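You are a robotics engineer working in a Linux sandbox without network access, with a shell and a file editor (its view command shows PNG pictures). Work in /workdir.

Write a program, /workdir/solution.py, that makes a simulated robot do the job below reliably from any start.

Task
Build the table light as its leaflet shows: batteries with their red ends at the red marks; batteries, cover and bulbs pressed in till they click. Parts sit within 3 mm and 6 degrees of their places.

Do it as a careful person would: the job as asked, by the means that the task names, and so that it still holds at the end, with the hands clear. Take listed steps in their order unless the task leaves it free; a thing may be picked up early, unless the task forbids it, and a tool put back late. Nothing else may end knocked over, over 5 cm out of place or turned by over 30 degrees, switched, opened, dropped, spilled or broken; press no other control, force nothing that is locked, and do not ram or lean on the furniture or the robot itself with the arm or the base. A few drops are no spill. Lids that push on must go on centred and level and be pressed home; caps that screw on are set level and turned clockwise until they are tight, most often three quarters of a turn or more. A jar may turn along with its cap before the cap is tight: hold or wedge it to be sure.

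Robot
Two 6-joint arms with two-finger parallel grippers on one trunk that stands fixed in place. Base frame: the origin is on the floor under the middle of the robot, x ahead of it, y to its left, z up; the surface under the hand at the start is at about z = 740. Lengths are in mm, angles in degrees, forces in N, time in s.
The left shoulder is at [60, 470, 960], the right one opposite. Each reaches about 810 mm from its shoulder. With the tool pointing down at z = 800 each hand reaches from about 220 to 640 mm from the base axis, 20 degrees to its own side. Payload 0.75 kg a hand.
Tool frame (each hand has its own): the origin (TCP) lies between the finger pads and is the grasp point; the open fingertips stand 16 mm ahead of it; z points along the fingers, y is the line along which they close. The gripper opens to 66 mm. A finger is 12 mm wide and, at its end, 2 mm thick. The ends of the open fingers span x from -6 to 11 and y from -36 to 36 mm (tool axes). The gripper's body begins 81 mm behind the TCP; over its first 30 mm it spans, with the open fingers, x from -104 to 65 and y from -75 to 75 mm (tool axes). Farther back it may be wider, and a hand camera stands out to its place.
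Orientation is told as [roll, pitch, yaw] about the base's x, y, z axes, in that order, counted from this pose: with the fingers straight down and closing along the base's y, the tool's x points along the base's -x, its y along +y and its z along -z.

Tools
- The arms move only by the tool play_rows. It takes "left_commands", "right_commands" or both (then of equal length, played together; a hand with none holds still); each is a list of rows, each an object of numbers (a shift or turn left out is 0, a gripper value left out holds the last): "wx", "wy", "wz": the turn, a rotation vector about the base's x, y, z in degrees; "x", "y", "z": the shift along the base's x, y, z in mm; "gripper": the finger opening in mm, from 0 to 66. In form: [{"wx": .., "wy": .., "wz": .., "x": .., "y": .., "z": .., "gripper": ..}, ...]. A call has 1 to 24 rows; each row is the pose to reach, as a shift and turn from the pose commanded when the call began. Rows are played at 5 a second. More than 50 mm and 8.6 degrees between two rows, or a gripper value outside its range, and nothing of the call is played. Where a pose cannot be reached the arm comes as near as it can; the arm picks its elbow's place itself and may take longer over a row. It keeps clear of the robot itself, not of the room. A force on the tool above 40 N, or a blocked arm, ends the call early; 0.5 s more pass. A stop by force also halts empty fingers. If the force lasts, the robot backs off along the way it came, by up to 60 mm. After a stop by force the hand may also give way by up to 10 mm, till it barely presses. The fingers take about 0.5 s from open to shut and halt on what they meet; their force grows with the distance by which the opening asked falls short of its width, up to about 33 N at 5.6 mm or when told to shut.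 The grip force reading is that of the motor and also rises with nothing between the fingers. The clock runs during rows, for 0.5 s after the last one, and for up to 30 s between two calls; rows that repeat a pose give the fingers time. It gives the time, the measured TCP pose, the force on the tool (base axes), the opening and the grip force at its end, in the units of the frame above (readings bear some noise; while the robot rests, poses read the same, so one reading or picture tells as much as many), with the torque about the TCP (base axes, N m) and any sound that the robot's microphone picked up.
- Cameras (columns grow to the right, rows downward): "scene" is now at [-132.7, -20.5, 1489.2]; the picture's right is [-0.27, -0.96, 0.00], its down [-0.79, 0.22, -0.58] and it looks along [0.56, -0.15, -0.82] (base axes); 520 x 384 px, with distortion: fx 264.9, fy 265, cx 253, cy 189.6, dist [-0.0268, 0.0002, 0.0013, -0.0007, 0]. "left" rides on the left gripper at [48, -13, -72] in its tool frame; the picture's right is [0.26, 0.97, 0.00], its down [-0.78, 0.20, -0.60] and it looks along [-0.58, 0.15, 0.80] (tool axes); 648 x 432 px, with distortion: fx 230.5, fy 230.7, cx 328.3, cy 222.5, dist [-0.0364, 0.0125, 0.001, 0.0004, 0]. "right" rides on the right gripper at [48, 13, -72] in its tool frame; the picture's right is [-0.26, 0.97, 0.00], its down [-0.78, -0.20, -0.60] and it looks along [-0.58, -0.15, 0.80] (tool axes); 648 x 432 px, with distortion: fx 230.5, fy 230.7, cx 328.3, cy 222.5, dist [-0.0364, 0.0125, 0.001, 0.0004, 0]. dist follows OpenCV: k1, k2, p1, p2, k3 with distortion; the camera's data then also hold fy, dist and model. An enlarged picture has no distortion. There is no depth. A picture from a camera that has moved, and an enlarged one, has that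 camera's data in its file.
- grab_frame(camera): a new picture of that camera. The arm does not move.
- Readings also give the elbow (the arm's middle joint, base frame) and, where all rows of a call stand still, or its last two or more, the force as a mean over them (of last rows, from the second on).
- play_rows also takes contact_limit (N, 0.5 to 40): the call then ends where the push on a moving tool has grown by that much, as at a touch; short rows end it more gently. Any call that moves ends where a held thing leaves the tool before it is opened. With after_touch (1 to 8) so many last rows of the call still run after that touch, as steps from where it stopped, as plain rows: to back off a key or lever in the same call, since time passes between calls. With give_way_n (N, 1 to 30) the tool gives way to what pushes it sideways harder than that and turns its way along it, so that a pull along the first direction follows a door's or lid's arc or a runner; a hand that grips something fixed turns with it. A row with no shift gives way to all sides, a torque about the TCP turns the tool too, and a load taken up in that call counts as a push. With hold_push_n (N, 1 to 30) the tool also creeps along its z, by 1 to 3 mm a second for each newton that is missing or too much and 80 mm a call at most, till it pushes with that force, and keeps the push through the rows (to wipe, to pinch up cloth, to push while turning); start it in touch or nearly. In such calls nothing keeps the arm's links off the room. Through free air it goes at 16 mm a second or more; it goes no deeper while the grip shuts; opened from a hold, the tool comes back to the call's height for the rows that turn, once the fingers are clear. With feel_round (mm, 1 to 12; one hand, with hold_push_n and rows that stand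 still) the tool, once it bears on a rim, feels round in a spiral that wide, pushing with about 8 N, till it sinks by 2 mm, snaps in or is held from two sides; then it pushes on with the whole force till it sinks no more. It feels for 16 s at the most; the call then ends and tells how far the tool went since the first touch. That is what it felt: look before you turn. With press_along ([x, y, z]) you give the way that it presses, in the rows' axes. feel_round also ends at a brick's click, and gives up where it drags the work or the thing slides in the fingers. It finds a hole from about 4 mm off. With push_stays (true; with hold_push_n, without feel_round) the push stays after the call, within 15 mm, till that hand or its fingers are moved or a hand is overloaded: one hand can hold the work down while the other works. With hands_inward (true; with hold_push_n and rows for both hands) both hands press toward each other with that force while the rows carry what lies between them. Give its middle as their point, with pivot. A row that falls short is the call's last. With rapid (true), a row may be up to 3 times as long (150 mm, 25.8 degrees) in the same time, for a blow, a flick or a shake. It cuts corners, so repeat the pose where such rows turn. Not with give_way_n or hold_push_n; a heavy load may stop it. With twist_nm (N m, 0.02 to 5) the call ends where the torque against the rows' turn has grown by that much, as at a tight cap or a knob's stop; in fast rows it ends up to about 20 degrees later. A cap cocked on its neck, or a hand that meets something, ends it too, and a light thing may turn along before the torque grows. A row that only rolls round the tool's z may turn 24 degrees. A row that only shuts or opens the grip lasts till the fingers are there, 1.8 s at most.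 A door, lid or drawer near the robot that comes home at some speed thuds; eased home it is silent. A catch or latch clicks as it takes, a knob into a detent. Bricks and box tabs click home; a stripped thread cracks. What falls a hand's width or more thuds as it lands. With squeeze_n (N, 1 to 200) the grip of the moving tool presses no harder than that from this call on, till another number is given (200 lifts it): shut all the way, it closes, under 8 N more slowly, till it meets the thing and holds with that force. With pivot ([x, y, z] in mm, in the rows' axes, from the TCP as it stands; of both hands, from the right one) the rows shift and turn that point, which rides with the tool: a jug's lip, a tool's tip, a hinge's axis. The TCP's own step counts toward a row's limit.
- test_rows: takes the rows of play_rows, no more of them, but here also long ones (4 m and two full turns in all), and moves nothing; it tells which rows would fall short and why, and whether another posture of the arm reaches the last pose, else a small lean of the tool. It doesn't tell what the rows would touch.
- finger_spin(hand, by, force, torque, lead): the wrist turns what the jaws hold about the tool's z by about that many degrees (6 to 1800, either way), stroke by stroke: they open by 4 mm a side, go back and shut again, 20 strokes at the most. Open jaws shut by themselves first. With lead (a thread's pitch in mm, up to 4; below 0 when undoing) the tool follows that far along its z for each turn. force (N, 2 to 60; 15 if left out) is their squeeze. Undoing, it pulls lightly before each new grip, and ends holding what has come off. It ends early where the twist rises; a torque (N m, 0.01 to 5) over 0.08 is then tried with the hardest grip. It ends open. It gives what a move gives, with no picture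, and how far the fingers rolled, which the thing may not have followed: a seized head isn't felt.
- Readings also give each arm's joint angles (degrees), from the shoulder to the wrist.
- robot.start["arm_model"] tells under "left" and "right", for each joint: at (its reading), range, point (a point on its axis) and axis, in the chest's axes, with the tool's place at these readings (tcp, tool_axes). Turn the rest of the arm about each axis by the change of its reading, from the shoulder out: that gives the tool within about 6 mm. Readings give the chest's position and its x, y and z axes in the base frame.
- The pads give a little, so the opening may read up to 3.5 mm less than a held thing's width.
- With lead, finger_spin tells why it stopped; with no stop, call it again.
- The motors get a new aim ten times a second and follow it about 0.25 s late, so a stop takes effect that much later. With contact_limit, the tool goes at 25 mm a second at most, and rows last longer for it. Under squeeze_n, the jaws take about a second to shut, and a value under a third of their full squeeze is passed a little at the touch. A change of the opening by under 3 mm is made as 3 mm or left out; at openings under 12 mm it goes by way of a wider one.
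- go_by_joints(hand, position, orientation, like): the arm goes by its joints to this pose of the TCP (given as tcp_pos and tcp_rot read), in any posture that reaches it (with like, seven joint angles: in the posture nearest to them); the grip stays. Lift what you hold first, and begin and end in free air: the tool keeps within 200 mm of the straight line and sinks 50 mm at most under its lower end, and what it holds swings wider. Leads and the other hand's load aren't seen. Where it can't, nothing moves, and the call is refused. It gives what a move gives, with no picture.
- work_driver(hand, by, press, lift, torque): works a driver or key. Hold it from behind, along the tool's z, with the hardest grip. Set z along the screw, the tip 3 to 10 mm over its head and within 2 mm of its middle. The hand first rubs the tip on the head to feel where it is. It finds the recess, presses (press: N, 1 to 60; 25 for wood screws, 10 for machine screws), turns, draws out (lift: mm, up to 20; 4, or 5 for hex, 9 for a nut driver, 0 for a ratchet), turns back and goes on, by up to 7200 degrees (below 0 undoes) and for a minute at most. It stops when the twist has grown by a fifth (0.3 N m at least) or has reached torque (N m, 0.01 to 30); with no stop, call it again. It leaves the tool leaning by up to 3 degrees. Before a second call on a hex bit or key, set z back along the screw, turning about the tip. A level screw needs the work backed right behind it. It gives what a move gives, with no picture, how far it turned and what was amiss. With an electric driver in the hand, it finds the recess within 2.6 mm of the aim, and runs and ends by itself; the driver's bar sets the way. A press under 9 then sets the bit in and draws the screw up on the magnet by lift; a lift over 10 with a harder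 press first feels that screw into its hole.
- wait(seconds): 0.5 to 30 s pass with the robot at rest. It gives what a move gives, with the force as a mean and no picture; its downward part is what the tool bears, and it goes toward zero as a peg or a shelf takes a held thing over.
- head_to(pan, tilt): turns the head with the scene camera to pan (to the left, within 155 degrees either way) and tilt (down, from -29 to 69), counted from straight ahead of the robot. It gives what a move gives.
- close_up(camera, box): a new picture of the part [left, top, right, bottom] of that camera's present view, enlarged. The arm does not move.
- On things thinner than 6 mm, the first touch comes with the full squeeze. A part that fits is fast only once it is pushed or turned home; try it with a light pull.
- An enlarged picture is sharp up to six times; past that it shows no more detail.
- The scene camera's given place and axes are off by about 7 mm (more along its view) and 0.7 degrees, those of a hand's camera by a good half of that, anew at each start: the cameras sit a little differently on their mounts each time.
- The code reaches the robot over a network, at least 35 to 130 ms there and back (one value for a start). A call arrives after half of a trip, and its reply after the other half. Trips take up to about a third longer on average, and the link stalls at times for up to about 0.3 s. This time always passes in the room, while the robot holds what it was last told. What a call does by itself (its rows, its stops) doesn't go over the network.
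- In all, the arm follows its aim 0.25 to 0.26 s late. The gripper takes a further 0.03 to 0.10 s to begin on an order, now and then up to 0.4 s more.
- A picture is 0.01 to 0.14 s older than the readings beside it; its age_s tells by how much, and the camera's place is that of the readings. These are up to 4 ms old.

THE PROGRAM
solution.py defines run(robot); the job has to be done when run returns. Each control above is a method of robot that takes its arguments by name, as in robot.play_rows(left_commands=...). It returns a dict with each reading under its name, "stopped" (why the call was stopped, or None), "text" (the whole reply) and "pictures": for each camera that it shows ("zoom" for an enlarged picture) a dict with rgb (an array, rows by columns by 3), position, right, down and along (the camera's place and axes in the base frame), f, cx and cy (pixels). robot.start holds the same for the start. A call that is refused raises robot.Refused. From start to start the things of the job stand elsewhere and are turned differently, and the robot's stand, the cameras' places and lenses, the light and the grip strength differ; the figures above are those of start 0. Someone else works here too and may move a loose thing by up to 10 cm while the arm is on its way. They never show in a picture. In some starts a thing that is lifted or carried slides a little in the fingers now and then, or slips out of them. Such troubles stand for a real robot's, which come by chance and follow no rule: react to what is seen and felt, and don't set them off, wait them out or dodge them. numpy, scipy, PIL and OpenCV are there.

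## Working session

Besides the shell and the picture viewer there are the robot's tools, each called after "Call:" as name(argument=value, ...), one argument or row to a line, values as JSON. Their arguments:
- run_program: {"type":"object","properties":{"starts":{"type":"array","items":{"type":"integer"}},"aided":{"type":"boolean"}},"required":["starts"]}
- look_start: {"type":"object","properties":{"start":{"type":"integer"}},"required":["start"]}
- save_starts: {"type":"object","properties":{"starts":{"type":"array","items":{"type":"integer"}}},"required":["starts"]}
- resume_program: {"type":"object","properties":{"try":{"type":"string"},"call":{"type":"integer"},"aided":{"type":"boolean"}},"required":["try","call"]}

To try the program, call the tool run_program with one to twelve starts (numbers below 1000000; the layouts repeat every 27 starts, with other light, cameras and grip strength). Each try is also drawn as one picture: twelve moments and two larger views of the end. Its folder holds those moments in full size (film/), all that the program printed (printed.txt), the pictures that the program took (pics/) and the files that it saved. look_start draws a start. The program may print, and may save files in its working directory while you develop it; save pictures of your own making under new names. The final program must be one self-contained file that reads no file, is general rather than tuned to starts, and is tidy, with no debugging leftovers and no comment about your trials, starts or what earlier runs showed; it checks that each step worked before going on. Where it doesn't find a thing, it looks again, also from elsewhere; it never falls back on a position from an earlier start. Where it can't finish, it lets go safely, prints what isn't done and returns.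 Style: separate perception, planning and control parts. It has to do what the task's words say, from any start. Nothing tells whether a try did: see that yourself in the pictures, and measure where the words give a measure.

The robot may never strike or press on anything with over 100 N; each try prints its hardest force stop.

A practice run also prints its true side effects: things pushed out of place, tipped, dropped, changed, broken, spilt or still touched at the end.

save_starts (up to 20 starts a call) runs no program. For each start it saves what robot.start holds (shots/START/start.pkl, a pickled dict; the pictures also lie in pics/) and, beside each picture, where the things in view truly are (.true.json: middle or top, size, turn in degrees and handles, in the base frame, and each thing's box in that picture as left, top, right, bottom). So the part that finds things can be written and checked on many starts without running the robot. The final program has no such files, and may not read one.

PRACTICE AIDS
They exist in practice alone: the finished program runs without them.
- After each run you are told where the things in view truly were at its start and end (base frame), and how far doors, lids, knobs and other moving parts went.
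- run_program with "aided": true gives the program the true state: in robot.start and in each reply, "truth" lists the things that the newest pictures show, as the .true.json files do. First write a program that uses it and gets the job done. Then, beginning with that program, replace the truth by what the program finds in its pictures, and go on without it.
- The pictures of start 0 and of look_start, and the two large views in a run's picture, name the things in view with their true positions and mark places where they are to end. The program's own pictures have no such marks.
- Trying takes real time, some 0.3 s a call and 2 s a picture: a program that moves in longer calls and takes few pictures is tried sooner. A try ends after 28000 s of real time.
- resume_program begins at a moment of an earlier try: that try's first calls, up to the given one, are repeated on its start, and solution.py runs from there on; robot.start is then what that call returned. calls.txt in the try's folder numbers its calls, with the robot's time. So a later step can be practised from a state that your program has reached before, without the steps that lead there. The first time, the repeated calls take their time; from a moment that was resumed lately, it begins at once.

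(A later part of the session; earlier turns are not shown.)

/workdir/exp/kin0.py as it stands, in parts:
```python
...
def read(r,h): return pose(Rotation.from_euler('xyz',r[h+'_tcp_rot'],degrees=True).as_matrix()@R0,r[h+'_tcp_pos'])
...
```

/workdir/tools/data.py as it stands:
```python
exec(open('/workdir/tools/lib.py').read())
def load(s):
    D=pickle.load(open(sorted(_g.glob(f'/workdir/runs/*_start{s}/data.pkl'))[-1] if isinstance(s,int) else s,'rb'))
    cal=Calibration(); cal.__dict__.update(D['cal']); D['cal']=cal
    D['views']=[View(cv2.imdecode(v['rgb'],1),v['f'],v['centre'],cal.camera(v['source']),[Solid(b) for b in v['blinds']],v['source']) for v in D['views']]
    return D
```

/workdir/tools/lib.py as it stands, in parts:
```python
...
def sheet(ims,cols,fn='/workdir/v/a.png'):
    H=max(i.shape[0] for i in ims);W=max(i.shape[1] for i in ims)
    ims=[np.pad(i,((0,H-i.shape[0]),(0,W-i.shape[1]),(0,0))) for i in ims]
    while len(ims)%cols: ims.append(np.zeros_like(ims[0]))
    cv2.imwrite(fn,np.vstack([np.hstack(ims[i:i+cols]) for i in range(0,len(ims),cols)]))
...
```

Call:
run_program(
  starts=[1,2,3,4,5,6,7,8,9,10,11,13],
  aided=true,
)

```text
start 1: the program ran to its end; ended at 51 s after 39 calls; force stops 0; side effects: none; picture: runs/013_start1/film.png
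truly, at the start (base frame, mm): table light base middle [369.0, -32.0, 761.0], turned 170.0 degrees; short stem middle [234.0, 139.0, 758.0], turned 85.0 degrees; red shade middle [228.0, -379.0, 764.0], turned 170.0 degrees; medium stem middle [553.0, 124.0, 788.0], turned 159.0 degrees; yellow shade middle [402.0, -321.0, 768.0], turned -98.0 degrees; tall stem middle [290.0, 282.0, 799.0], turned 90.0 degrees; green shade middle [577.0, -215.0, 765.0], turned 61.0 degrees; medium stem middle [223.0, 316.0, 780.0], turned 175.0 degrees; purple shade middle [219.0, -277.0, 764.0], turned 59.0 degrees; short stem middle [481.0, 192.0, 778.0], turned 17.0 degrees; blue shade middle [406.0, -395.0, 768.0], turned -90.0 degrees; push-in bulb middle [336.0, 327.0, 755.0], turned 92.0 degrees; push-in bulb middle [454.0, 65.0, 747.0], turned -68.0 degrees; push-in bulb middle [246.0, 65.0, 747.0], turned 174.0 degrees; push-in bulb middle [361.0, 94.0, 755.0], turned -122.0 degrees; push-in bulb middle [496.0, 355.0, 747.0], turned 17.0 degrees
truly, at the end (base frame, mm): table light base middle [369.0, -32.0, 761.0], turned 170.0 degrees; short stem middle [234.0, 139.0, 758.0], turned 85.0 degrees; red shade middle [228.0, -379.0, 764.0], turned 170.0 degrees; medium stem middle [553.0, 124.0, 788.0], turned 159.0 degrees; yellow shade middle [402.0, -321.0, 768.0], turned -98.0 degrees; tall stem middle [290.0, 282.0, 799.0], turned 90.0 degrees; green shade middle [577.0, -215.0, 765.0], turned 61.0 degrees; medium stem middle [223.0, 316.0, 780.0], turned 175.0 degrees; purple shade middle [219.0, -277.0, 764.0], turned 59.0 degrees; short stem middle [481.0, 192.0, 778.0], turned 17.0 degrees; blue shade middle [406.0, -395.0, 768.0], turned -90.0 degrees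; push-in bulb middle [336.0, 327.0, 755.0], turned 92.0 degrees; push-in bulb middle [454.0, 65.0, 747.0], turned -68.0 degrees; push-in bulb middle [246.0, 65.0, 747.0], turned 174.0 degrees; push-in bulb middle [361.0, 94.0, 755.0], turned -122.0 degrees; push-in bulb middle [496.0, 355.0, 747.0], turned 17.0 degrees

start 2: the program ran to its end; ended at 45 s after 39 calls; force stops 0; side effects: none; picture: runs/013_start2/film.png
truly, at the start (base frame, mm): table light base middle [496.0, 20.0, 761.0], turned -147.0 degrees; short stem middle [472.0, 450.0, 770.0], turned -6.0 degrees; red shade middle [553.0, -248.0, 768.0], turned -17.0 degrees; medium stem middle [439.0, 371.0, 788.0], turned 84.0 degrees; yellow shade middle [264.0, -335.0, 766.0], turned 139.0 degrees; tall stem middle [295.0, 401.0, 798.0], turned 172.0 degrees; green shade middle [538.0, -323.0, 768.0], turned -81.0 degrees; medium stem middle [570.0, 329.0, 788.0], turned 110.0 degrees; purple shade middle [408.0, -367.0, 768.0], turned -172.0 degrees; short stem middle [533.0, 196.0, 778.0], turned 139.0 degrees; blue shade middle [301.0, -231.0, 768.0], turned 43.0 degrees; push-in bulb middle [523.0, 306.0, 755.0], turned 5.0 degrees; push-in bulb middle [271.0, 242.0, 747.0], turned -177.0 degrees; push-in bulb middle [253.0, 292.0, 747.0], turned -146.0 degrees; push-in bulb middle [300.0, 322.0, 755.0], turned 116.0 degrees; push-in bulb middle [418.0, 174.0, 747.0], turned 168.0 degrees
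truly, at the end (base frame, mm): table light base middle [496.0, 20.0, 761.0], turned -147.0 degrees; short stem middle [472.0, 450.0, 770.0], turned -6.0 degrees; red shade middle [553.0, -248.0, 768.0], turned -17.0 degrees; medium stem middle [439.0, 371.0, 788.0], turned 84.0 degrees; yellow shade middle [264.0, -335.0, 766.0], turned 139.0 degrees; tall stem middle [295.0, 401.0, 798.0], turned 172.0 degrees; green shade middle [538.0, -323.0, 768.0], turned -81.0 degrees; medium stem middle [570.0, 329.0, 788.0], turned 110.0 degrees; purple shade middle [408.0, -367.0, 768.0], turned -172.0 degrees; short stem middle [533.0, 196.0, 778.0], turned 139.0 degrees; blue shade middle [301.0, -231.0, 768.0], turned 43.0 degrees; push-in bulb middle [523.0, 306.0, 755.0], turned 5.0 degrees; push-in bulb middle [271.0, 242.0, 747.0], turned -177.0 degrees; push-in bulb middle [253.0, 292.0, 747.0], turned -146.0 degrees; push-in bulb middle [300.0, 322.0, 755.0], turned 116.0 degrees; push-in bulb middle [418.0, 174.0, 747.0], turned 168.0 degrees

start 3: the program ran to its end; ended at 44 s after 39 calls; force stops 0; side effects: none; picture: runs/013_start3/film.png
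truly, at the start (base frame, mm): table light base middle [558.0, 10.0, 761.0], turned -179.0 degrees; short stem middle [572.0, 350.0, 778.0], turned 93.0 degrees; red shade middle [398.0, -278.0, 768.0], turned -132.0 degrees; medium stem middle [328.0, 445.0, 780.0], turned 69.0 degrees; yellow shade middle [651.0, -137.0, 768.0], turned 14.0 degrees; tall stem middle [325.0, 321.0, 790.0], turned 150.0 degrees; green shade middle [465.0, -274.0, 768.0], turned -100.0 degrees; medium stem middle [409.0, 215.0, 789.0], turned 92.0 degrees; purple shade middle [526.0, -115.0, 768.0], turned 21.0 degrees; short stem middle [420.0, 152.0, 758.0], turned -14.0 degrees; blue shade middle [394.0, -142.0, 768.0], turned -32.0 degrees; push-in bulb middle [676.0, 391.0, 755.0], turned -49.0 degrees; push-in bulb middle [586.0, 227.0, 755.0], turned -77.0 degrees; push-in bulb middle [558.0, 414.0, 755.0], turned -124.0 degrees; push-in bulb middle [649.0, 336.0, 755.0], turned 153.0 degrees; push-in bulb middle [512.0, 218.0, 755.0], turned 127.0 degrees
truly, at the end (base frame, mm): table light base middle [558.0, 10.0, 761.0], turned -179.0 degrees; short stem middle [572.0, 350.0, 778.0], turned 93.0 degrees; red shade middle [398.0, -278.0, 768.0], turned -132.0 degrees; medium stem middle [328.0, 445.0, 780.0], turned 69.0 degrees; yellow shade middle [651.0, -137.0, 768.0], turned 14.0 degrees; tall stem middle [325.0, 321.0, 790.0], turned 150.0 degrees; green shade middle [465.0, -274.0, 768.0], turned -100.0 degrees; medium stem middle [409.0, 215.0, 789.0], turned 92.0 degrees; purple shade middle [526.0, -115.0, 768.0], turned 21.0 degrees; short stem middle [420.0, 152.0, 758.0], turned -14.0 degrees; blue shade middle [394.0, -142.0, 768.0], turned -32.0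 degrees; push-in bulb middle [676.0, 391.0, 755.0], turned -49.0 degrees; push-in bulb middle [586.0, 227.0, 755.0], turned -77.0 degrees; push-in bulb middle [558.0, 414.0, 755.0], turned -124.0 degrees; push-in bulb middle [649.0, 336.0, 755.0], turned 153.0 degrees; push-in bulb middle [512.0, 218.0, 755.0], turned 127.0 degrees

start 4: the program ran to its end; ended at 46 s after 39 calls; force stops 0; side effects: none; picture: runs/013_start4/film.png
truly, at the start (base frame, mm): table light base middle [543.0, -33.0, 761.0], turned 94.0 degrees; short stem middle [303.0, 257.0, 779.0], turned 86.0 degrees; red shade middle [400.0, -403.0, 768.0], turned -147.0 degrees; medium stem middle [223.0, 309.0, 780.0], turned 89.0 degrees; yellow shade middle [519.0, -313.0, 768.0], turned -25.0 degrees; tall stem middle [420.0, 159.0, 798.0], turned 88.0 degrees; green shade middle [335.0, -424.0, 768.0], turned -60.0 degrees; medium stem middle [250.0, 195.0, 788.0], turned -122.0 degrees; purple shade middle [223.0, -244.0, 765.0], turned -175.0 degrees; short stem middle [222.0, 137.0, 770.0], turned -90.0 degrees; blue shade middle [351.0, -287.0, 768.0], turned -140.0 degrees; push-in bulb middle [518.0, 146.0, 755.0], turned -99.0 degrees; push-in bulb middle [425.0, 335.0, 755.0], turned 136.0 degrees; push-in bulb middle [560.0, 153.0, 755.0], turned 46.0 degrees; push-in bulb middle [484.0, 245.0, 755.0], turned -85.0 degrees; push-in bulb middle [399.0, 212.0, 755.0], turned 101.0 degrees
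truly, at the end (base frame, mm): table light base middle [543.0, -33.0, 761.0], turned 94.0 degrees; short stem middle [303.0, 257.0, 779.0], turned 86.0 degrees; red shade middle [400.0, -403.0, 768.0], turned -147.0 degrees; medium stem middle [223.0, 309.0, 780.0], turned 89.0 degrees; yellow shade middle [519.0, -313.0, 768.0], turned -25.0 degrees; tall stem middle [420.0, 159.0, 798.0], turned 88.0 degrees; green shade middle [335.0, -424.0, 768.0], turned -60.0 degrees; medium stem middle [250.0, 195.0, 788.0], turned -122.0 degrees; purple shade middle [223.0, -244.0, 765.0], turned -175.0 degrees; short stem middle [222.0, 137.0, 770.0], turned -90.0 degrees; blue shade middle [351.0, -287.0, 768.0], turned -140.0 degrees; push-in bulb middle [518.0, 146.0, 755.0], turned -99.0 degrees; push-in bulb middle [425.0, 335.0, 755.0], turned 136.0 degrees; push-in bulb middle [560.0, 153.0, 755.0], turned 46.0 degrees; push-in bulb middle [484.0, 245.0, 755.0], turned -85.0 degrees; push-in bulb middle [399.0, 212.0, 755.0], turned 101.0 degrees

start 5: the program ran to its end; ended at 48 s after 39 calls; force stops 0; side effects: none; picture: runs/013_start5/film.png
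truly, at the start (base frame, mm): table light base middle [453.0, -20.0, 761.0], turned -23.0 degrees; short stem middle [261.0, 329.0, 778.0], turned -129.0 degrees; red shade middle [351.0, -295.0, 768.0], turned -9.0 degrees; medium stem middle [427.0, 118.0, 780.0], turned -9.0 degrees; yellow shade middle [533.0, -345.0, 768.0], turned 169.0 degrees; tall stem middle [493.0, 434.0, 754.0], turned -5.0 degrees; green shade middle [277.0, -384.0, 768.0], turned -45.0 degrees; medium stem middle [232.0, 126.0, 780.0], turned -115.0 degrees; purple shade middle [350.0, -411.0, 768.0], turned -50.0 degrees; short stem middle [499.0, 225.0, 778.0], turned 64.0 degrees; blue shade middle [561.0, -249.0, 768.0], turned 110.0 degrees; push-in bulb middle [419.0, 369.0, 755.0], turned 113.0 degrees; push-in bulb middle [540.0, 163.0, 755.0], turned -158.0 degrees; push-in bulb middle [559.0, 268.0, 755.0], turned 81.0 degrees; push-in bulb middle [253.0, 218.0, 755.0], turned 173.0 degrees; push-in bulb middle [399.0, 266.0, 755.0], turned -133.0 degrees
truly, at the end (base frame, mm): table light base middle [453.0, -20.0, 761.0], turned -23.0 degrees; short stem middle [261.0, 329.0, 778.0], turned -129.0 degrees; red shade middle [351.0, -295.0, 768.0], turned -9.0 degrees; medium stem middle [427.0, 118.0, 780.0], turned -9.0 degrees; yellow shade middle [533.0, -345.0, 768.0], turned 169.0 degrees; tall stem middle [493.0, 434.0, 754.0], turned -5.0 degrees; green shade middle [277.0, -384.0, 768.0], turned -45.0 degrees; medium stem middle [232.0, 126.0, 780.0], turned -115.0 degrees; purple shade middle [350.0, -411.0, 768.0], turned -50.0 degrees; short stem middle [499.0, 225.0, 778.0], turned 64.0 degrees; blue shade middle [561.0, -249.0, 768.0], turned 110.0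 degrees; push-in bulb middle [419.0, 369.0, 755.0], turned 113.0 degrees; push-in bulb middle [540.0, 163.0, 755.0], turned -158.0 degrees; push-in bulb middle [559.0, 268.0, 755.0], turned 81.0 degrees; push-in bulb middle [253.0, 218.0, 755.0], turned 173.0 degrees; push-in bulb middle [399.0, 266.0, 755.0], turned -133.0 degrees

start 6: the program ran to its end; ended at 49 s after 39 calls; force stops 0; side effects: none; picture: runs/013_start6/film.png
truly, at the start (base frame, mm): table light base middle [357.0, 32.0, 761.0], turned -162.0 degrees; short stem middle [290.0, 310.0, 779.0], turned 90.0 degrees; red shade middle [429.0, -297.0, 768.0], turned -139.0 degrees; medium stem middle [615.0, 358.0, 754.0], turned -52.0 degrees; yellow shade middle [524.0, -295.0, 768.0], turned 31.0 degrees; tall stem middle [222.0, 289.0, 790.0], turned -69.0 degrees; green shade middle [247.0, -321.0, 768.0], turned -127.0 degrees; medium stem middle [388.0, 335.0, 788.0], turned 120.0 degrees; purple shade middle [442.0, -151.0, 768.0], turned 77.0 degrees; short stem middle [445.0, 197.0, 778.0], turned -106.0 degrees; blue shade middle [502.0, -175.0, 768.0], turned -100.0 degrees; push-in bulb middle [522.0, 214.0, 755.0], turned 77.0 degrees; push-in bulb middle [493.0, 310.0, 755.0], turned 90.0 degrees; push-in bulb middle [242.0, 177.0, 751.0], turned -109.0 degrees; push-in bulb middle [536.0, 317.0, 755.0], turned 179.0 degrees; push-in bulb middle [596.0, 214.0, 747.0], turned -16.0 degrees
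truly, at the end (base frame, mm): table light base middle [357.0, 32.0, 761.0], turned -162.0 degrees; short stem middle [290.0, 310.0, 779.0], turned 90.0 degrees; red shade middle [429.0, -297.0, 768.0], turned -139.0 degrees; medium stem middle [615.0, 358.0, 754.0], turned -52.0 degrees; yellow shade middle [524.0, -295.0, 768.0], turned 31.0 degrees; tall stem middle [222.0, 289.0, 790.0], turned -69.0 degrees; green shade middle [247.0, -321.0, 768.0], turned -127.0 degrees; medium stem middle [388.0, 335.0, 788.0], turned 120.0 degrees; purple shade middle [442.0, -151.0, 768.0], turned 77.0 degrees; short stem middle [445.0, 197.0, 778.0], turned -106.0 degrees; blue shade middle [502.0, -175.0, 768.0], turned -100.0 degrees; push-in bulb middle [522.0, 214.0, 755.0], turned 77.0 degrees; push-in bulb middle [493.0, 310.0, 755.0], turned 90.0 degrees; push-in bulb middle [242.0, 177.0, 751.0], turned -109.0 degrees; push-in bulb middle [536.0, 317.0, 755.0], turned 179.0 degrees; push-in bulb middle [596.0, 214.0, 747.0], turned -16.0 degrees

start 7: the program ran to its end; ended at 49 s after 39 calls; force stops 0; side effects: none; picture: runs/013_start7/film.png
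truly, at the start (base frame, mm): table light base middle [398.0, -21.0, 761.0], turned 54.0 degrees; short stem middle [391.0, 230.0, 778.0], turned 16.0 degrees; red shade middle [434.0, -194.0, 768.0], turned 44.0 degrees; medium stem middle [226.0, 359.0, 780.0], turned -85.0 degrees; yellow shade middle [529.0, -334.0, 768.0], turned 62.0 degrees; tall stem middle [608.0, 277.0, 785.0], turned 15.0 degrees; green shade middle [342.0, -225.0, 768.0], turned -24.0 degrees; medium stem middle [224.0, 141.0, 780.0], turned 134.0 degrees; purple shade middle [219.0, -328.0, 764.0], turned -88.0 degrees; short stem middle [514.0, 240.0, 778.0], turned -21.0 degrees; blue shade middle [357.0, -395.0, 768.0], turned -139.0 degrees; push-in bulb middle [479.0, 365.0, 755.0], turned -131.0 degrees; push-in bulb middle [389.0, 368.0, 755.0], turned 161.0 degrees; push-in bulb middle [290.0, 332.0, 768.0], turned -71.0 degrees; push-in bulb middle [484.0, 307.0, 755.0], turned -162.0 degrees; push-in bulb middle [538.0, 395.0, 751.0], turned 112.0 degrees
truly, at the end (base frame, mm): table light base middle [398.0, -21.0, 761.0], turned 54.0 degrees; short stem middle [391.0, 230.0, 778.0], turned 16.0 degrees; red shade middle [434.0, -194.0, 768.0], turned 44.0 degrees; medium stem middle [226.0, 359.0, 780.0], turned -85.0 degrees; yellow shade middle [529.0, -334.0, 768.0], turned 62.0 degrees; tall stem middle [608.0, 277.0, 785.0], turned 15.0 degrees; green shade middle [342.0, -225.0, 768.0], turned -24.0 degrees; medium stem middle [224.0, 141.0, 780.0], turned 134.0 degrees; purple shade middle [219.0, -328.0, 764.0], turned -88.0 degrees; short stem middle [514.0, 240.0, 778.0], turned -21.0 degrees; blue shade middle [357.0, -395.0, 768.0], turned -139.0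 degrees; push-in bulb middle [479.0, 365.0, 755.0], turned -131.0 degrees; push-in bulb middle [389.0, 368.0, 755.0], turned 161.0 degrees; push-in bulb middle [290.0, 332.0, 768.0], turned -71.0 degrees; push-in bulb middle [484.0, 307.0, 755.0], turned -162.0 degrees; push-in bulb middle [538.0, 395.0, 751.0], turned 112.0 degrees

start 8: the program ran to its end; ended at 50 s after 39 calls; force stops 0; side effects: none; picture: runs/013_start8/film.png
truly, at the start (base frame, mm): table light base middle [356.0, 19.0, 761.0], turned -162.0 degrees; short stem middle [247.0, 172.0, 770.0], turned -43.0 degrees; red shade middle [224.0, -147.0, 764.0], turned -179.0 degrees; medium stem middle [432.0, 217.0, 765.0], turned -106.0 degrees; yellow shade middle [530.0, -211.0, 768.0], turned 111.0 degrees; tall stem middle [245.0, 407.0, 798.0], turned -180.0 degrees; green shade middle [404.0, -300.0, 768.0], turned 44.0 degrees; medium stem middle [221.0, 244.0, 780.0], turned 131.0 degrees; purple shade middle [474.0, -284.0, 768.0], turned -79.0 degrees; short stem middle [506.0, 298.0, 778.0], turned 163.0 degrees; blue shade middle [482.0, -117.0, 768.0], turned 89.0 degrees; push-in bulb middle [397.0, 431.0, 755.0], turned -102.0 degrees; push-in bulb middle [307.0, 171.0, 747.0], turned 174.0 degrees; push-in bulb middle [399.0, 318.0, 755.0], turned -131.0 degrees; push-in bulb middle [533.0, 345.0, 755.0], turned -5.0 degrees; battery middle [599.0, 331.0, 747.0], turned 108.0 degrees
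truly, at the end (base frame, mm): table light base middle [356.0, 19.0, 761.0], turned -162.0 degrees; short stem middle [247.0, 172.0, 770.0], turned -43.0 degrees; red shade middle [224.0, -147.0, 764.0], turned -179.0 degrees; medium stem middle [432.0, 217.0, 765.0], turned -106.0 degrees; yellow shade middle [530.0, -211.0, 768.0], turned 111.0 degrees; tall stem middle [245.0, 407.0, 798.0], turned -180.0 degrees; green shade middle [404.0, -300.0, 768.0], turned 44.0 degrees; medium stem middle [221.0, 244.0, 780.0], turned 131.0 degrees; purple shade middle [474.0, -284.0, 768.0], turned -79.0 degrees; short stem middle [506.0, 298.0, 778.0], turned 163.0 degrees; blue shade middle [482.0, -117.0, 768.0], turned 89.0 degrees; push-in bulb middle [397.0, 431.0, 755.0], turned -102.0 degrees; push-in bulb middle [307.0, 171.0, 747.0], turned 174.0 degrees; push-in bulb middle [399.0, 318.0, 755.0], turned -131.0 degrees; push-in bulb middle [533.0, 345.0, 755.0], turned -5.0 degrees; battery middle [599.0, 331.0, 747.0], turned 108.0 degrees

start 9: the program ran to its end; ended at 50 s after 39 calls; force stops 0; side effects: none; picture: runs/013_start9/film.png
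truly, at the start (base frame, mm): table light base middle [372.0, -23.0, 761.0], turned -141.0 degrees; short stem middle [241.0, 259.0, 778.0], turned -58.0 degrees; red shade middle [351.0, -395.0, 768.0], turned -34.0 degrees; medium stem middle [225.0, 361.0, 780.0], turned -26.0 degrees; yellow shade middle [228.0, -427.0, 764.0], turned 82.0 degrees; tall stem middle [400.0, 295.0, 798.0], turned -71.0 degrees; green shade middle [450.0, -276.0, 768.0], turned -172.0 degrees; medium stem middle [484.0, 219.0, 788.0], turned -3.0 degrees; purple shade middle [553.0, -182.0, 768.0], turned 65.0 degrees; short stem middle [227.0, 156.0, 770.0], turned 84.0 degrees; blue shade middle [441.0, -390.0, 768.0], turned 80.0 degrees; push-in bulb middle [456.0, 426.0, 747.0], turned -54.0 degrees; push-in bulb middle [344.0, 145.0, 755.0], turned 47.0 degrees; push-in bulb middle [504.0, 157.0, 755.0], turned 139.0 degrees; push-in bulb middle [480.0, 406.0, 747.0], turned -53.0 degrees; push-in bulb middle [582.0, 112.0, 747.0], turned 124.0 degrees
truly, at the end (base frame, mm): table light base middle [372.0, -23.0, 761.0], turned -141.0 degrees; short stem middle [241.0, 259.0, 778.0], turned -58.0 degrees; red shade middle [351.0, -395.0, 768.0], turned -34.0 degrees; medium stem middle [225.0, 361.0, 780.0], turned -26.0 degrees; yellow shade middle [228.0, -427.0, 764.0], turned 82.0 degrees; tall stem middle [400.0, 295.0, 798.0], turned -71.0 degrees; green shade middle [450.0, -276.0, 768.0], turned -172.0 degrees; medium stem middle [484.0, 219.0, 788.0], turned -3.0 degrees; purple shade middle [553.0, -182.0, 768.0], turned 65.0 degrees; short stem middle [227.0, 156.0, 770.0], turned 84.0 degrees; blue shade middle [441.0, -390.0, 768.0], turned 80.0 degrees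; push-in bulb middle [456.0, 426.0, 747.0], turned -54.0 degrees; push-in bulb middle [344.0, 145.0, 755.0], turned 47.0 degrees; push-in bulb middle [504.0, 157.0, 755.0], turned 139.0 degrees; push-in bulb middle [480.0, 406.0, 747.0], turned -53.0 degrees; push-in bulb middle [582.0, 112.0, 747.0], turned 124.0 degrees

start 10: the program ran to its end; ended at 44 s after 39 calls; force stops 0; side effects: none; picture: runs/013_start10/film.png
truly, at the start (base frame, mm): table light base middle [434.0, -117.0, 761.0], turned -1.0 degrees; short stem middle [413.0, 155.0, 778.0], turned 22.0 degrees; red shade middle [241.0, -264.0, 764.0], turned -30.0 degrees; medium stem middle [355.0, 196.0, 789.0], turned 90.0 degrees; yellow shade middle [340.0, -368.0, 768.0], turned -84.0 degrees; tall stem middle [486.0, 268.0, 798.0], turned -167.0 degrees; green shade middle [250.0, -468.0, 768.0], turned -20.0 degrees; medium stem middle [323.0, 23.0, 780.0], turned -26.0 degrees; purple shade middle [436.0, -448.0, 768.0], turned 167.0 degrees; short stem middle [238.0, 202.0, 778.0], turned 176.0 degrees; blue shade middle [338.0, -507.0, 768.0], turned -90.0 degrees; push-in bulb middle [407.0, 90.0, 755.0], turned 47.0 degrees; push-in bulb middle [567.0, 238.0, 755.0], turned -70.0 degrees; push-in bulb middle [198.0, 119.0, 747.0], turned -144.0 degrees; push-in bulb middle [463.0, 106.0, 755.0], turned 0.0 degrees; battery middle [568.0, 89.0, 755.0], turned -53.0 degrees
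truly, at the end (base frame, mm): table light base middle [434.0, -117.0, 761.0], turned -1.0 degrees; short stem middle [413.0, 155.0, 778.0], turned 22.0 degrees; red shade middle [241.0, -264.0, 764.0], turned -30.0 degrees; medium stem middle [355.0, 196.0, 789.0], turned 90.0 degrees; yellow shade middle [340.0, -368.0, 768.0], turned -84.0 degrees; tall stem middle [486.0, 268.0, 798.0], turned -167.0 degrees; green shade middle [250.0, -468.0, 768.0], turned -20.0 degrees; medium stem middle [323.0, 23.0, 780.0], turned -26.0 degrees; purple shade middle [436.0, -448.0, 768.0], turned 167.0 degrees; short stem middle [238.0, 202.0, 778.0], turned 176.0 degrees; blue shade middle [338.0, -507.0, 768.0], turned -90.0 degrees; push-in bulb middle [407.0, 90.0, 755.0], turned 47.0 degrees; push-in bulb middle [567.0, 238.0, 755.0], turned -70.0 degrees; push-in bulb middle [198.0, 119.0, 747.0], turned -144.0 degrees; push-in bulb middle [463.0, 106.0, 755.0], turned 0.0 degrees; battery middle [568.0, 89.0, 755.0], turned -53.0 degrees

start 11: the program ran to its end; ended at 46 s after 39 calls; force stops 0; side effects: none; picture: runs/013_start11/film.png
truly, at the start (base frame, mm): table light base middle [500.0, 18.0, 761.0], turned 32.0 degrees; short stem middle [285.0, 306.0, 758.0], turned 98.0 degrees; red shade middle [330.0, -246.0, 768.0], turned -26.0 degrees; medium stem middle [453.0, 317.0, 788.0], turned 3.0 degrees; yellow shade middle [604.0, -160.0, 768.0], turned 46.0 degrees; tall stem middle [288.0, 376.0, 798.0], turned -35.0 degrees; green shade middle [319.0, -328.0, 768.0], turned -125.0 degrees; medium stem middle [340.0, 238.0, 789.0], turned 90.0 degrees; purple shade middle [315.0, -165.0, 768.0], turned -143.0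 degrees; short stem middle [405.0, 191.0, 778.0], turned 73.0 degrees; blue shade middle [418.0, -335.0, 768.0], turned -12.0 degrees; push-in bulb middle [460.0, 468.0, 747.0], turned -76.0 degrees; push-in bulb middle [304.0, 123.0, 747.0], turned -90.0 degrees; push-in bulb middle [613.0, 393.0, 755.0], turned 40.0 degrees; push-in bulb middle [303.0, 427.0, 755.0], turned -112.0 degrees; push-in bulb middle [550.0, 309.0, 755.0], turned -53.0 degrees
truly, at the end (base frame, mm): table light base middle [500.0, 18.0, 761.0], turned 32.0 degrees; short stem middle [285.0, 306.0, 758.0], turned 98.0 degrees; red shade middle [330.0, -246.0, 768.0], turned -26.0 degrees; medium stem middle [453.0, 317.0, 788.0], turned 3.0 degrees; yellow shade middle [604.0, -160.0, 768.0], turned 46.0 degrees; tall stem middle [288.0, 376.0, 798.0], turned -35.0 degrees; green shade middle [319.0, -328.0, 768.0], turned -125.0 degrees; medium stem middle [340.0, 238.0, 789.0], turned 90.0 degrees; purple shade middle [315.0, -165.0, 768.0], turned -143.0 degrees; short stem middle [405.0, 191.0, 778.0], turned 73.0 degrees; blue shade middle [418.0, -335.0, 768.0], turned -12.0 degrees; push-in bulb middle [460.0, 468.0, 747.0], turned -76.0 degrees; push-in bulb middle [304.0, 123.0, 747.0], turned -90.0 degrees; push-in bulb middle [613.0, 393.0, 755.0], turned 40.0 degrees; push-in bulb middle [303.0, 427.0, 755.0], turned -112.0 degrees; push-in bulb middle [550.0, 309.0, 755.0], turned -53.0 degrees

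start 13: the program ran to its end; ended at 45 s after 39 calls; force stops 0; side effects: none; picture: runs/013_start13/film.png
truly, at the start (base frame, mm): table light base middle [517.0, 48.0, 761.0], turned 145.0 degrees; short stem middle [273.0, 345.0, 770.0], turned -69.0 degrees; red shade middle [268.0, -354.0, 764.0], turned 140.0 degrees; medium stem middle [441.0, 376.0, 788.0], turned 168.0 degrees; yellow shade middle [304.0, -279.0, 768.0], turned -119.0 degrees; tall stem middle [342.0, 383.0, 799.0], turned 90.0 degrees; green shade middle [375.0, -236.0, 768.0], turned 140.0 degrees; medium stem middle [394.0, 166.0, 757.0], turned 178.0 degrees; purple shade middle [572.0, -240.0, 768.0], turned 19.0 degrees; short stem middle [465.0, 444.0, 770.0], turned -135.0 degrees; blue shade middle [569.0, -318.0, 768.0], turned -92.0 degrees; push-in bulb middle [610.0, 204.0, 755.0], turned -166.0 degrees; push-in bulb middle [579.0, 409.0, 755.0], turned -75.0 degrees; push-in bulb middle [289.0, 407.0, 755.0], turned -139.0 degrees; push-in bulb middle [582.0, 253.0, 755.0], turned -76.0 degrees; push-in bulb middle [621.0, 415.0, 755.0], turned 174.0 degrees
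truly, at the end (base frame, mm): table light base middle [517.0, 48.0, 761.0], turned 145.0 degrees; short stem middle [273.0, 345.0, 770.0], turned -69.0 degrees; red shade middle [268.0, -354.0, 764.0], turned 140.0 degrees; medium stem middle [441.0, 376.0, 788.0], turned 168.0 degrees; yellow shade middle [304.0, -279.0, 768.0], turned -119.0 degrees; tall stem middle [342.0, 383.0, 799.0], turned 90.0 degrees; green shade middle [375.0, -236.0, 768.0], turned 140.0 degrees; medium stem middle [394.0, 166.0, 757.0], turned 178.0 degrees; purple shade middle [572.0, -240.0, 768.0], turned 19.0 degrees; short stem middle [465.0, 444.0, 770.0], turned -135.0 degrees; blue shade middle [569.0, -318.0, 768.0], turned -92.0 degrees; push-in bulb middle [610.0, 204.0, 755.0], turned -166.0 degrees; push-in bulb middle [579.0, 409.0, 755.0], turned -75.0 degrees; push-in bulb middle [289.0, 407.0, 755.0], turned -139.0 degrees; push-in bulb middle [582.0, 253.0, 755.0], turned -76.0 degrees; push-in bulb middle [621.0, 415.0, 755.0], turned 174.0 degrees
```

```bash
cd /workdir; cat > /tmp/k6.py <<'E'
exec(open('/workdir/tools/data.py').read())
ims=[]
for s in map(int,sys.argv[1:]):
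    D=load(s); c=D['cal']; b=[t for t in D['truth'] if 'base' in t['name']][0]
    e=c.value[c.slot['base']]-[*b['centre'][:2],b['yaw']]; e[2]=(e[2]+180)%360-180
    print(s,e,'tray',c.value[c.slot['tray']].round(),'mat',c.value[c.slot['mat']].round(),'minshare',min(x[1] for l in D['log'] for x in l[3][:1]),[len(l[3]) for l in D['log']],'last',np.abs(D['log'][-1][3][0][3]).max())
    ims.append(cv2.resize(D['views'][1].rgb[...,::-1],None,fx=.9,fy=.9))
sheet(ims,4)
E
python3 /tmp/k6.py 1 2 3 4 5 6 7 8 9 10 11 13
```

```text
1 [-4.47 -1.29  0.38] tray [402. 209.   0.] mat [ 407. -344.    3.] minshare 0.83 [1, 1, 2, 2, 2, 2, 1, 1, 1, 1, 2, 1] last 1.7
2 [ 1.61 -6.31 -1.18] tray [461. 305.  -1.] mat [ 441. -251.   -0.] minshare 0.79 [1, 1, 2, 2, 1, 1, 1, 2, 2, 1, 1, 2] last 1.7
3 [0.31 4.18 0.87] tray [520. 295.   2.] mat [ 502. -223.    0.] minshare 0.84 [1, 1, 2, 1, 1, 1, 2, 2, 2, 1, 2, 2] last 1.0
4 [8.45 4.51 0.17] tray [424. 252.  -4.] mat [ 416. -296.    0.] minshare 0.82 [2, 1, 2, 1, 1, 2, 2, 1, 2, 1, 2, 1] last 1.5
5 [ 4.71 -4.76 -0.11] tray [423. 249.  -1.] mat [ 430. -302.    1.] minshare 0.85 [1, 1, 2, 1, 2, 2, 1, 2, 2, 1, 2, 1] last 2.3
6 [-0.68 -0.2  -0.45] tray [405. 311.  -0.] mat [ 399. -227.   -3.] minshare 0.82 [2, 1, 2, 2, 1, 1, 1, 2, 2, 2, 2, 2] last 1.3
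7 [-6.17  4.04  0.41] tray [396. 264.   1.] mat [ 403. -296.    1.] minshare 0.11 [1, 2, 2, 1, 1, 2, 1, 1, 2, 1, 2, 1] last 1.0
8 [ 1.57 -3.36 -0.84] tray [410. 307.  -1.] mat [ 419. -238.    3.] minshare 0.69 [1, 2, 2, 1, 1, 1, 1, 2, 2, 2, 1, 2] last 0.8
9 [-2.93  0.97  0.5 ] tray [402. 260.   0.] mat [ 402. -299.    0.] minshare 0.77 [1, 1, 2, 2, 1, 1, 1, 1, 2, 1, 1, 2] last 1.6
10 [ 4.35 -0.59 -0.02] tray [408. 159.   0.] mat [ 409. -403.    1.] minshare 0.8 [1, 1, 2, 2, 1, 2, 1, 2, 2, 1, 1, 2] last 1.3
11 [-0.59  3.8   0.61] tray [452. 313.   0.] mat [ 485. -251.    1.] minshare 0.83 [2, 1, 2, 1, 1, 2, 1, 2, 1, 1, 2, 1] last 0.4
13 [ 0.59 -4.64 -0.5 ] tray [461. 308.  -0.] mat [ 452. -253.   -1.] minshare 0.76 [1, 2, 2, 2, 2, 1, 1, 2, 2, 1, 2, 1] last 2.0
```

View /workdir/v/a.png

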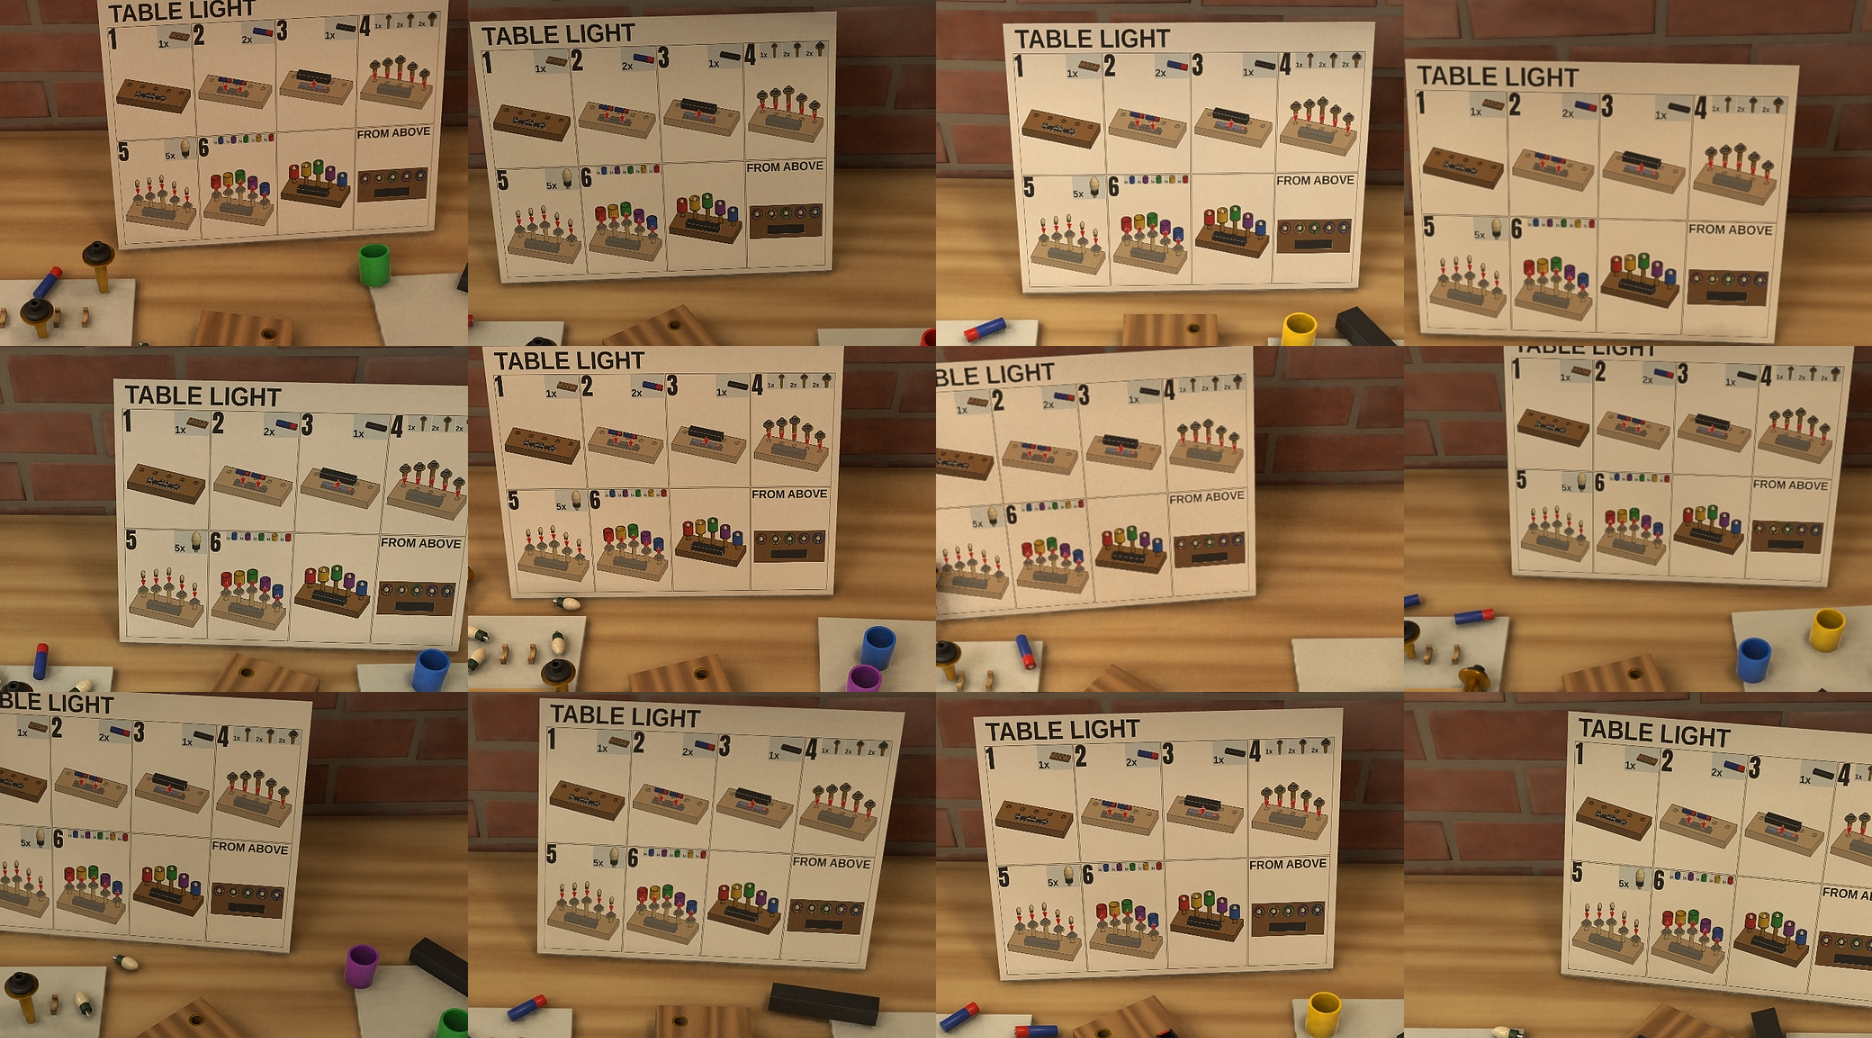

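```bash
cd /workdir && ls && wc -l src/*.py exp/*.py tools/*.py
```

```text
__pycache__
exp
pics
runs
shots
solution.py
src
start0
tools
v
   61 src/a_geom.py
  197 src/b_shapes.py
   74 src/c_things.py
  120 src/d_arm.py
  226 src/e_track.py
  113 src/f_calib.py
   99 src/g_eyes.py
   72 src/h_find.py
  138 src/j_room.py
   92 src/m_control.py
   37 exp/cal.py
   11 exp/dog.py
   29 exp/kin0.py
   34 exp/mv0.py
   16 exp/push.py
   24 exp/stiff.py
   51 exp/surv.py
   18 exp/survey.py
   48 exp/tour.py
    6 tools/data.py
   20 tools/dev.py
   38 tools/geofit.py
    8 tools/k.py
   20 tools/lib.py
   45 tools/mock0.py
   11 tools/mock1.py
   10 tools/mont.py
   14 tools/mos.py
   15 tools/tr.py
 1647 total
```

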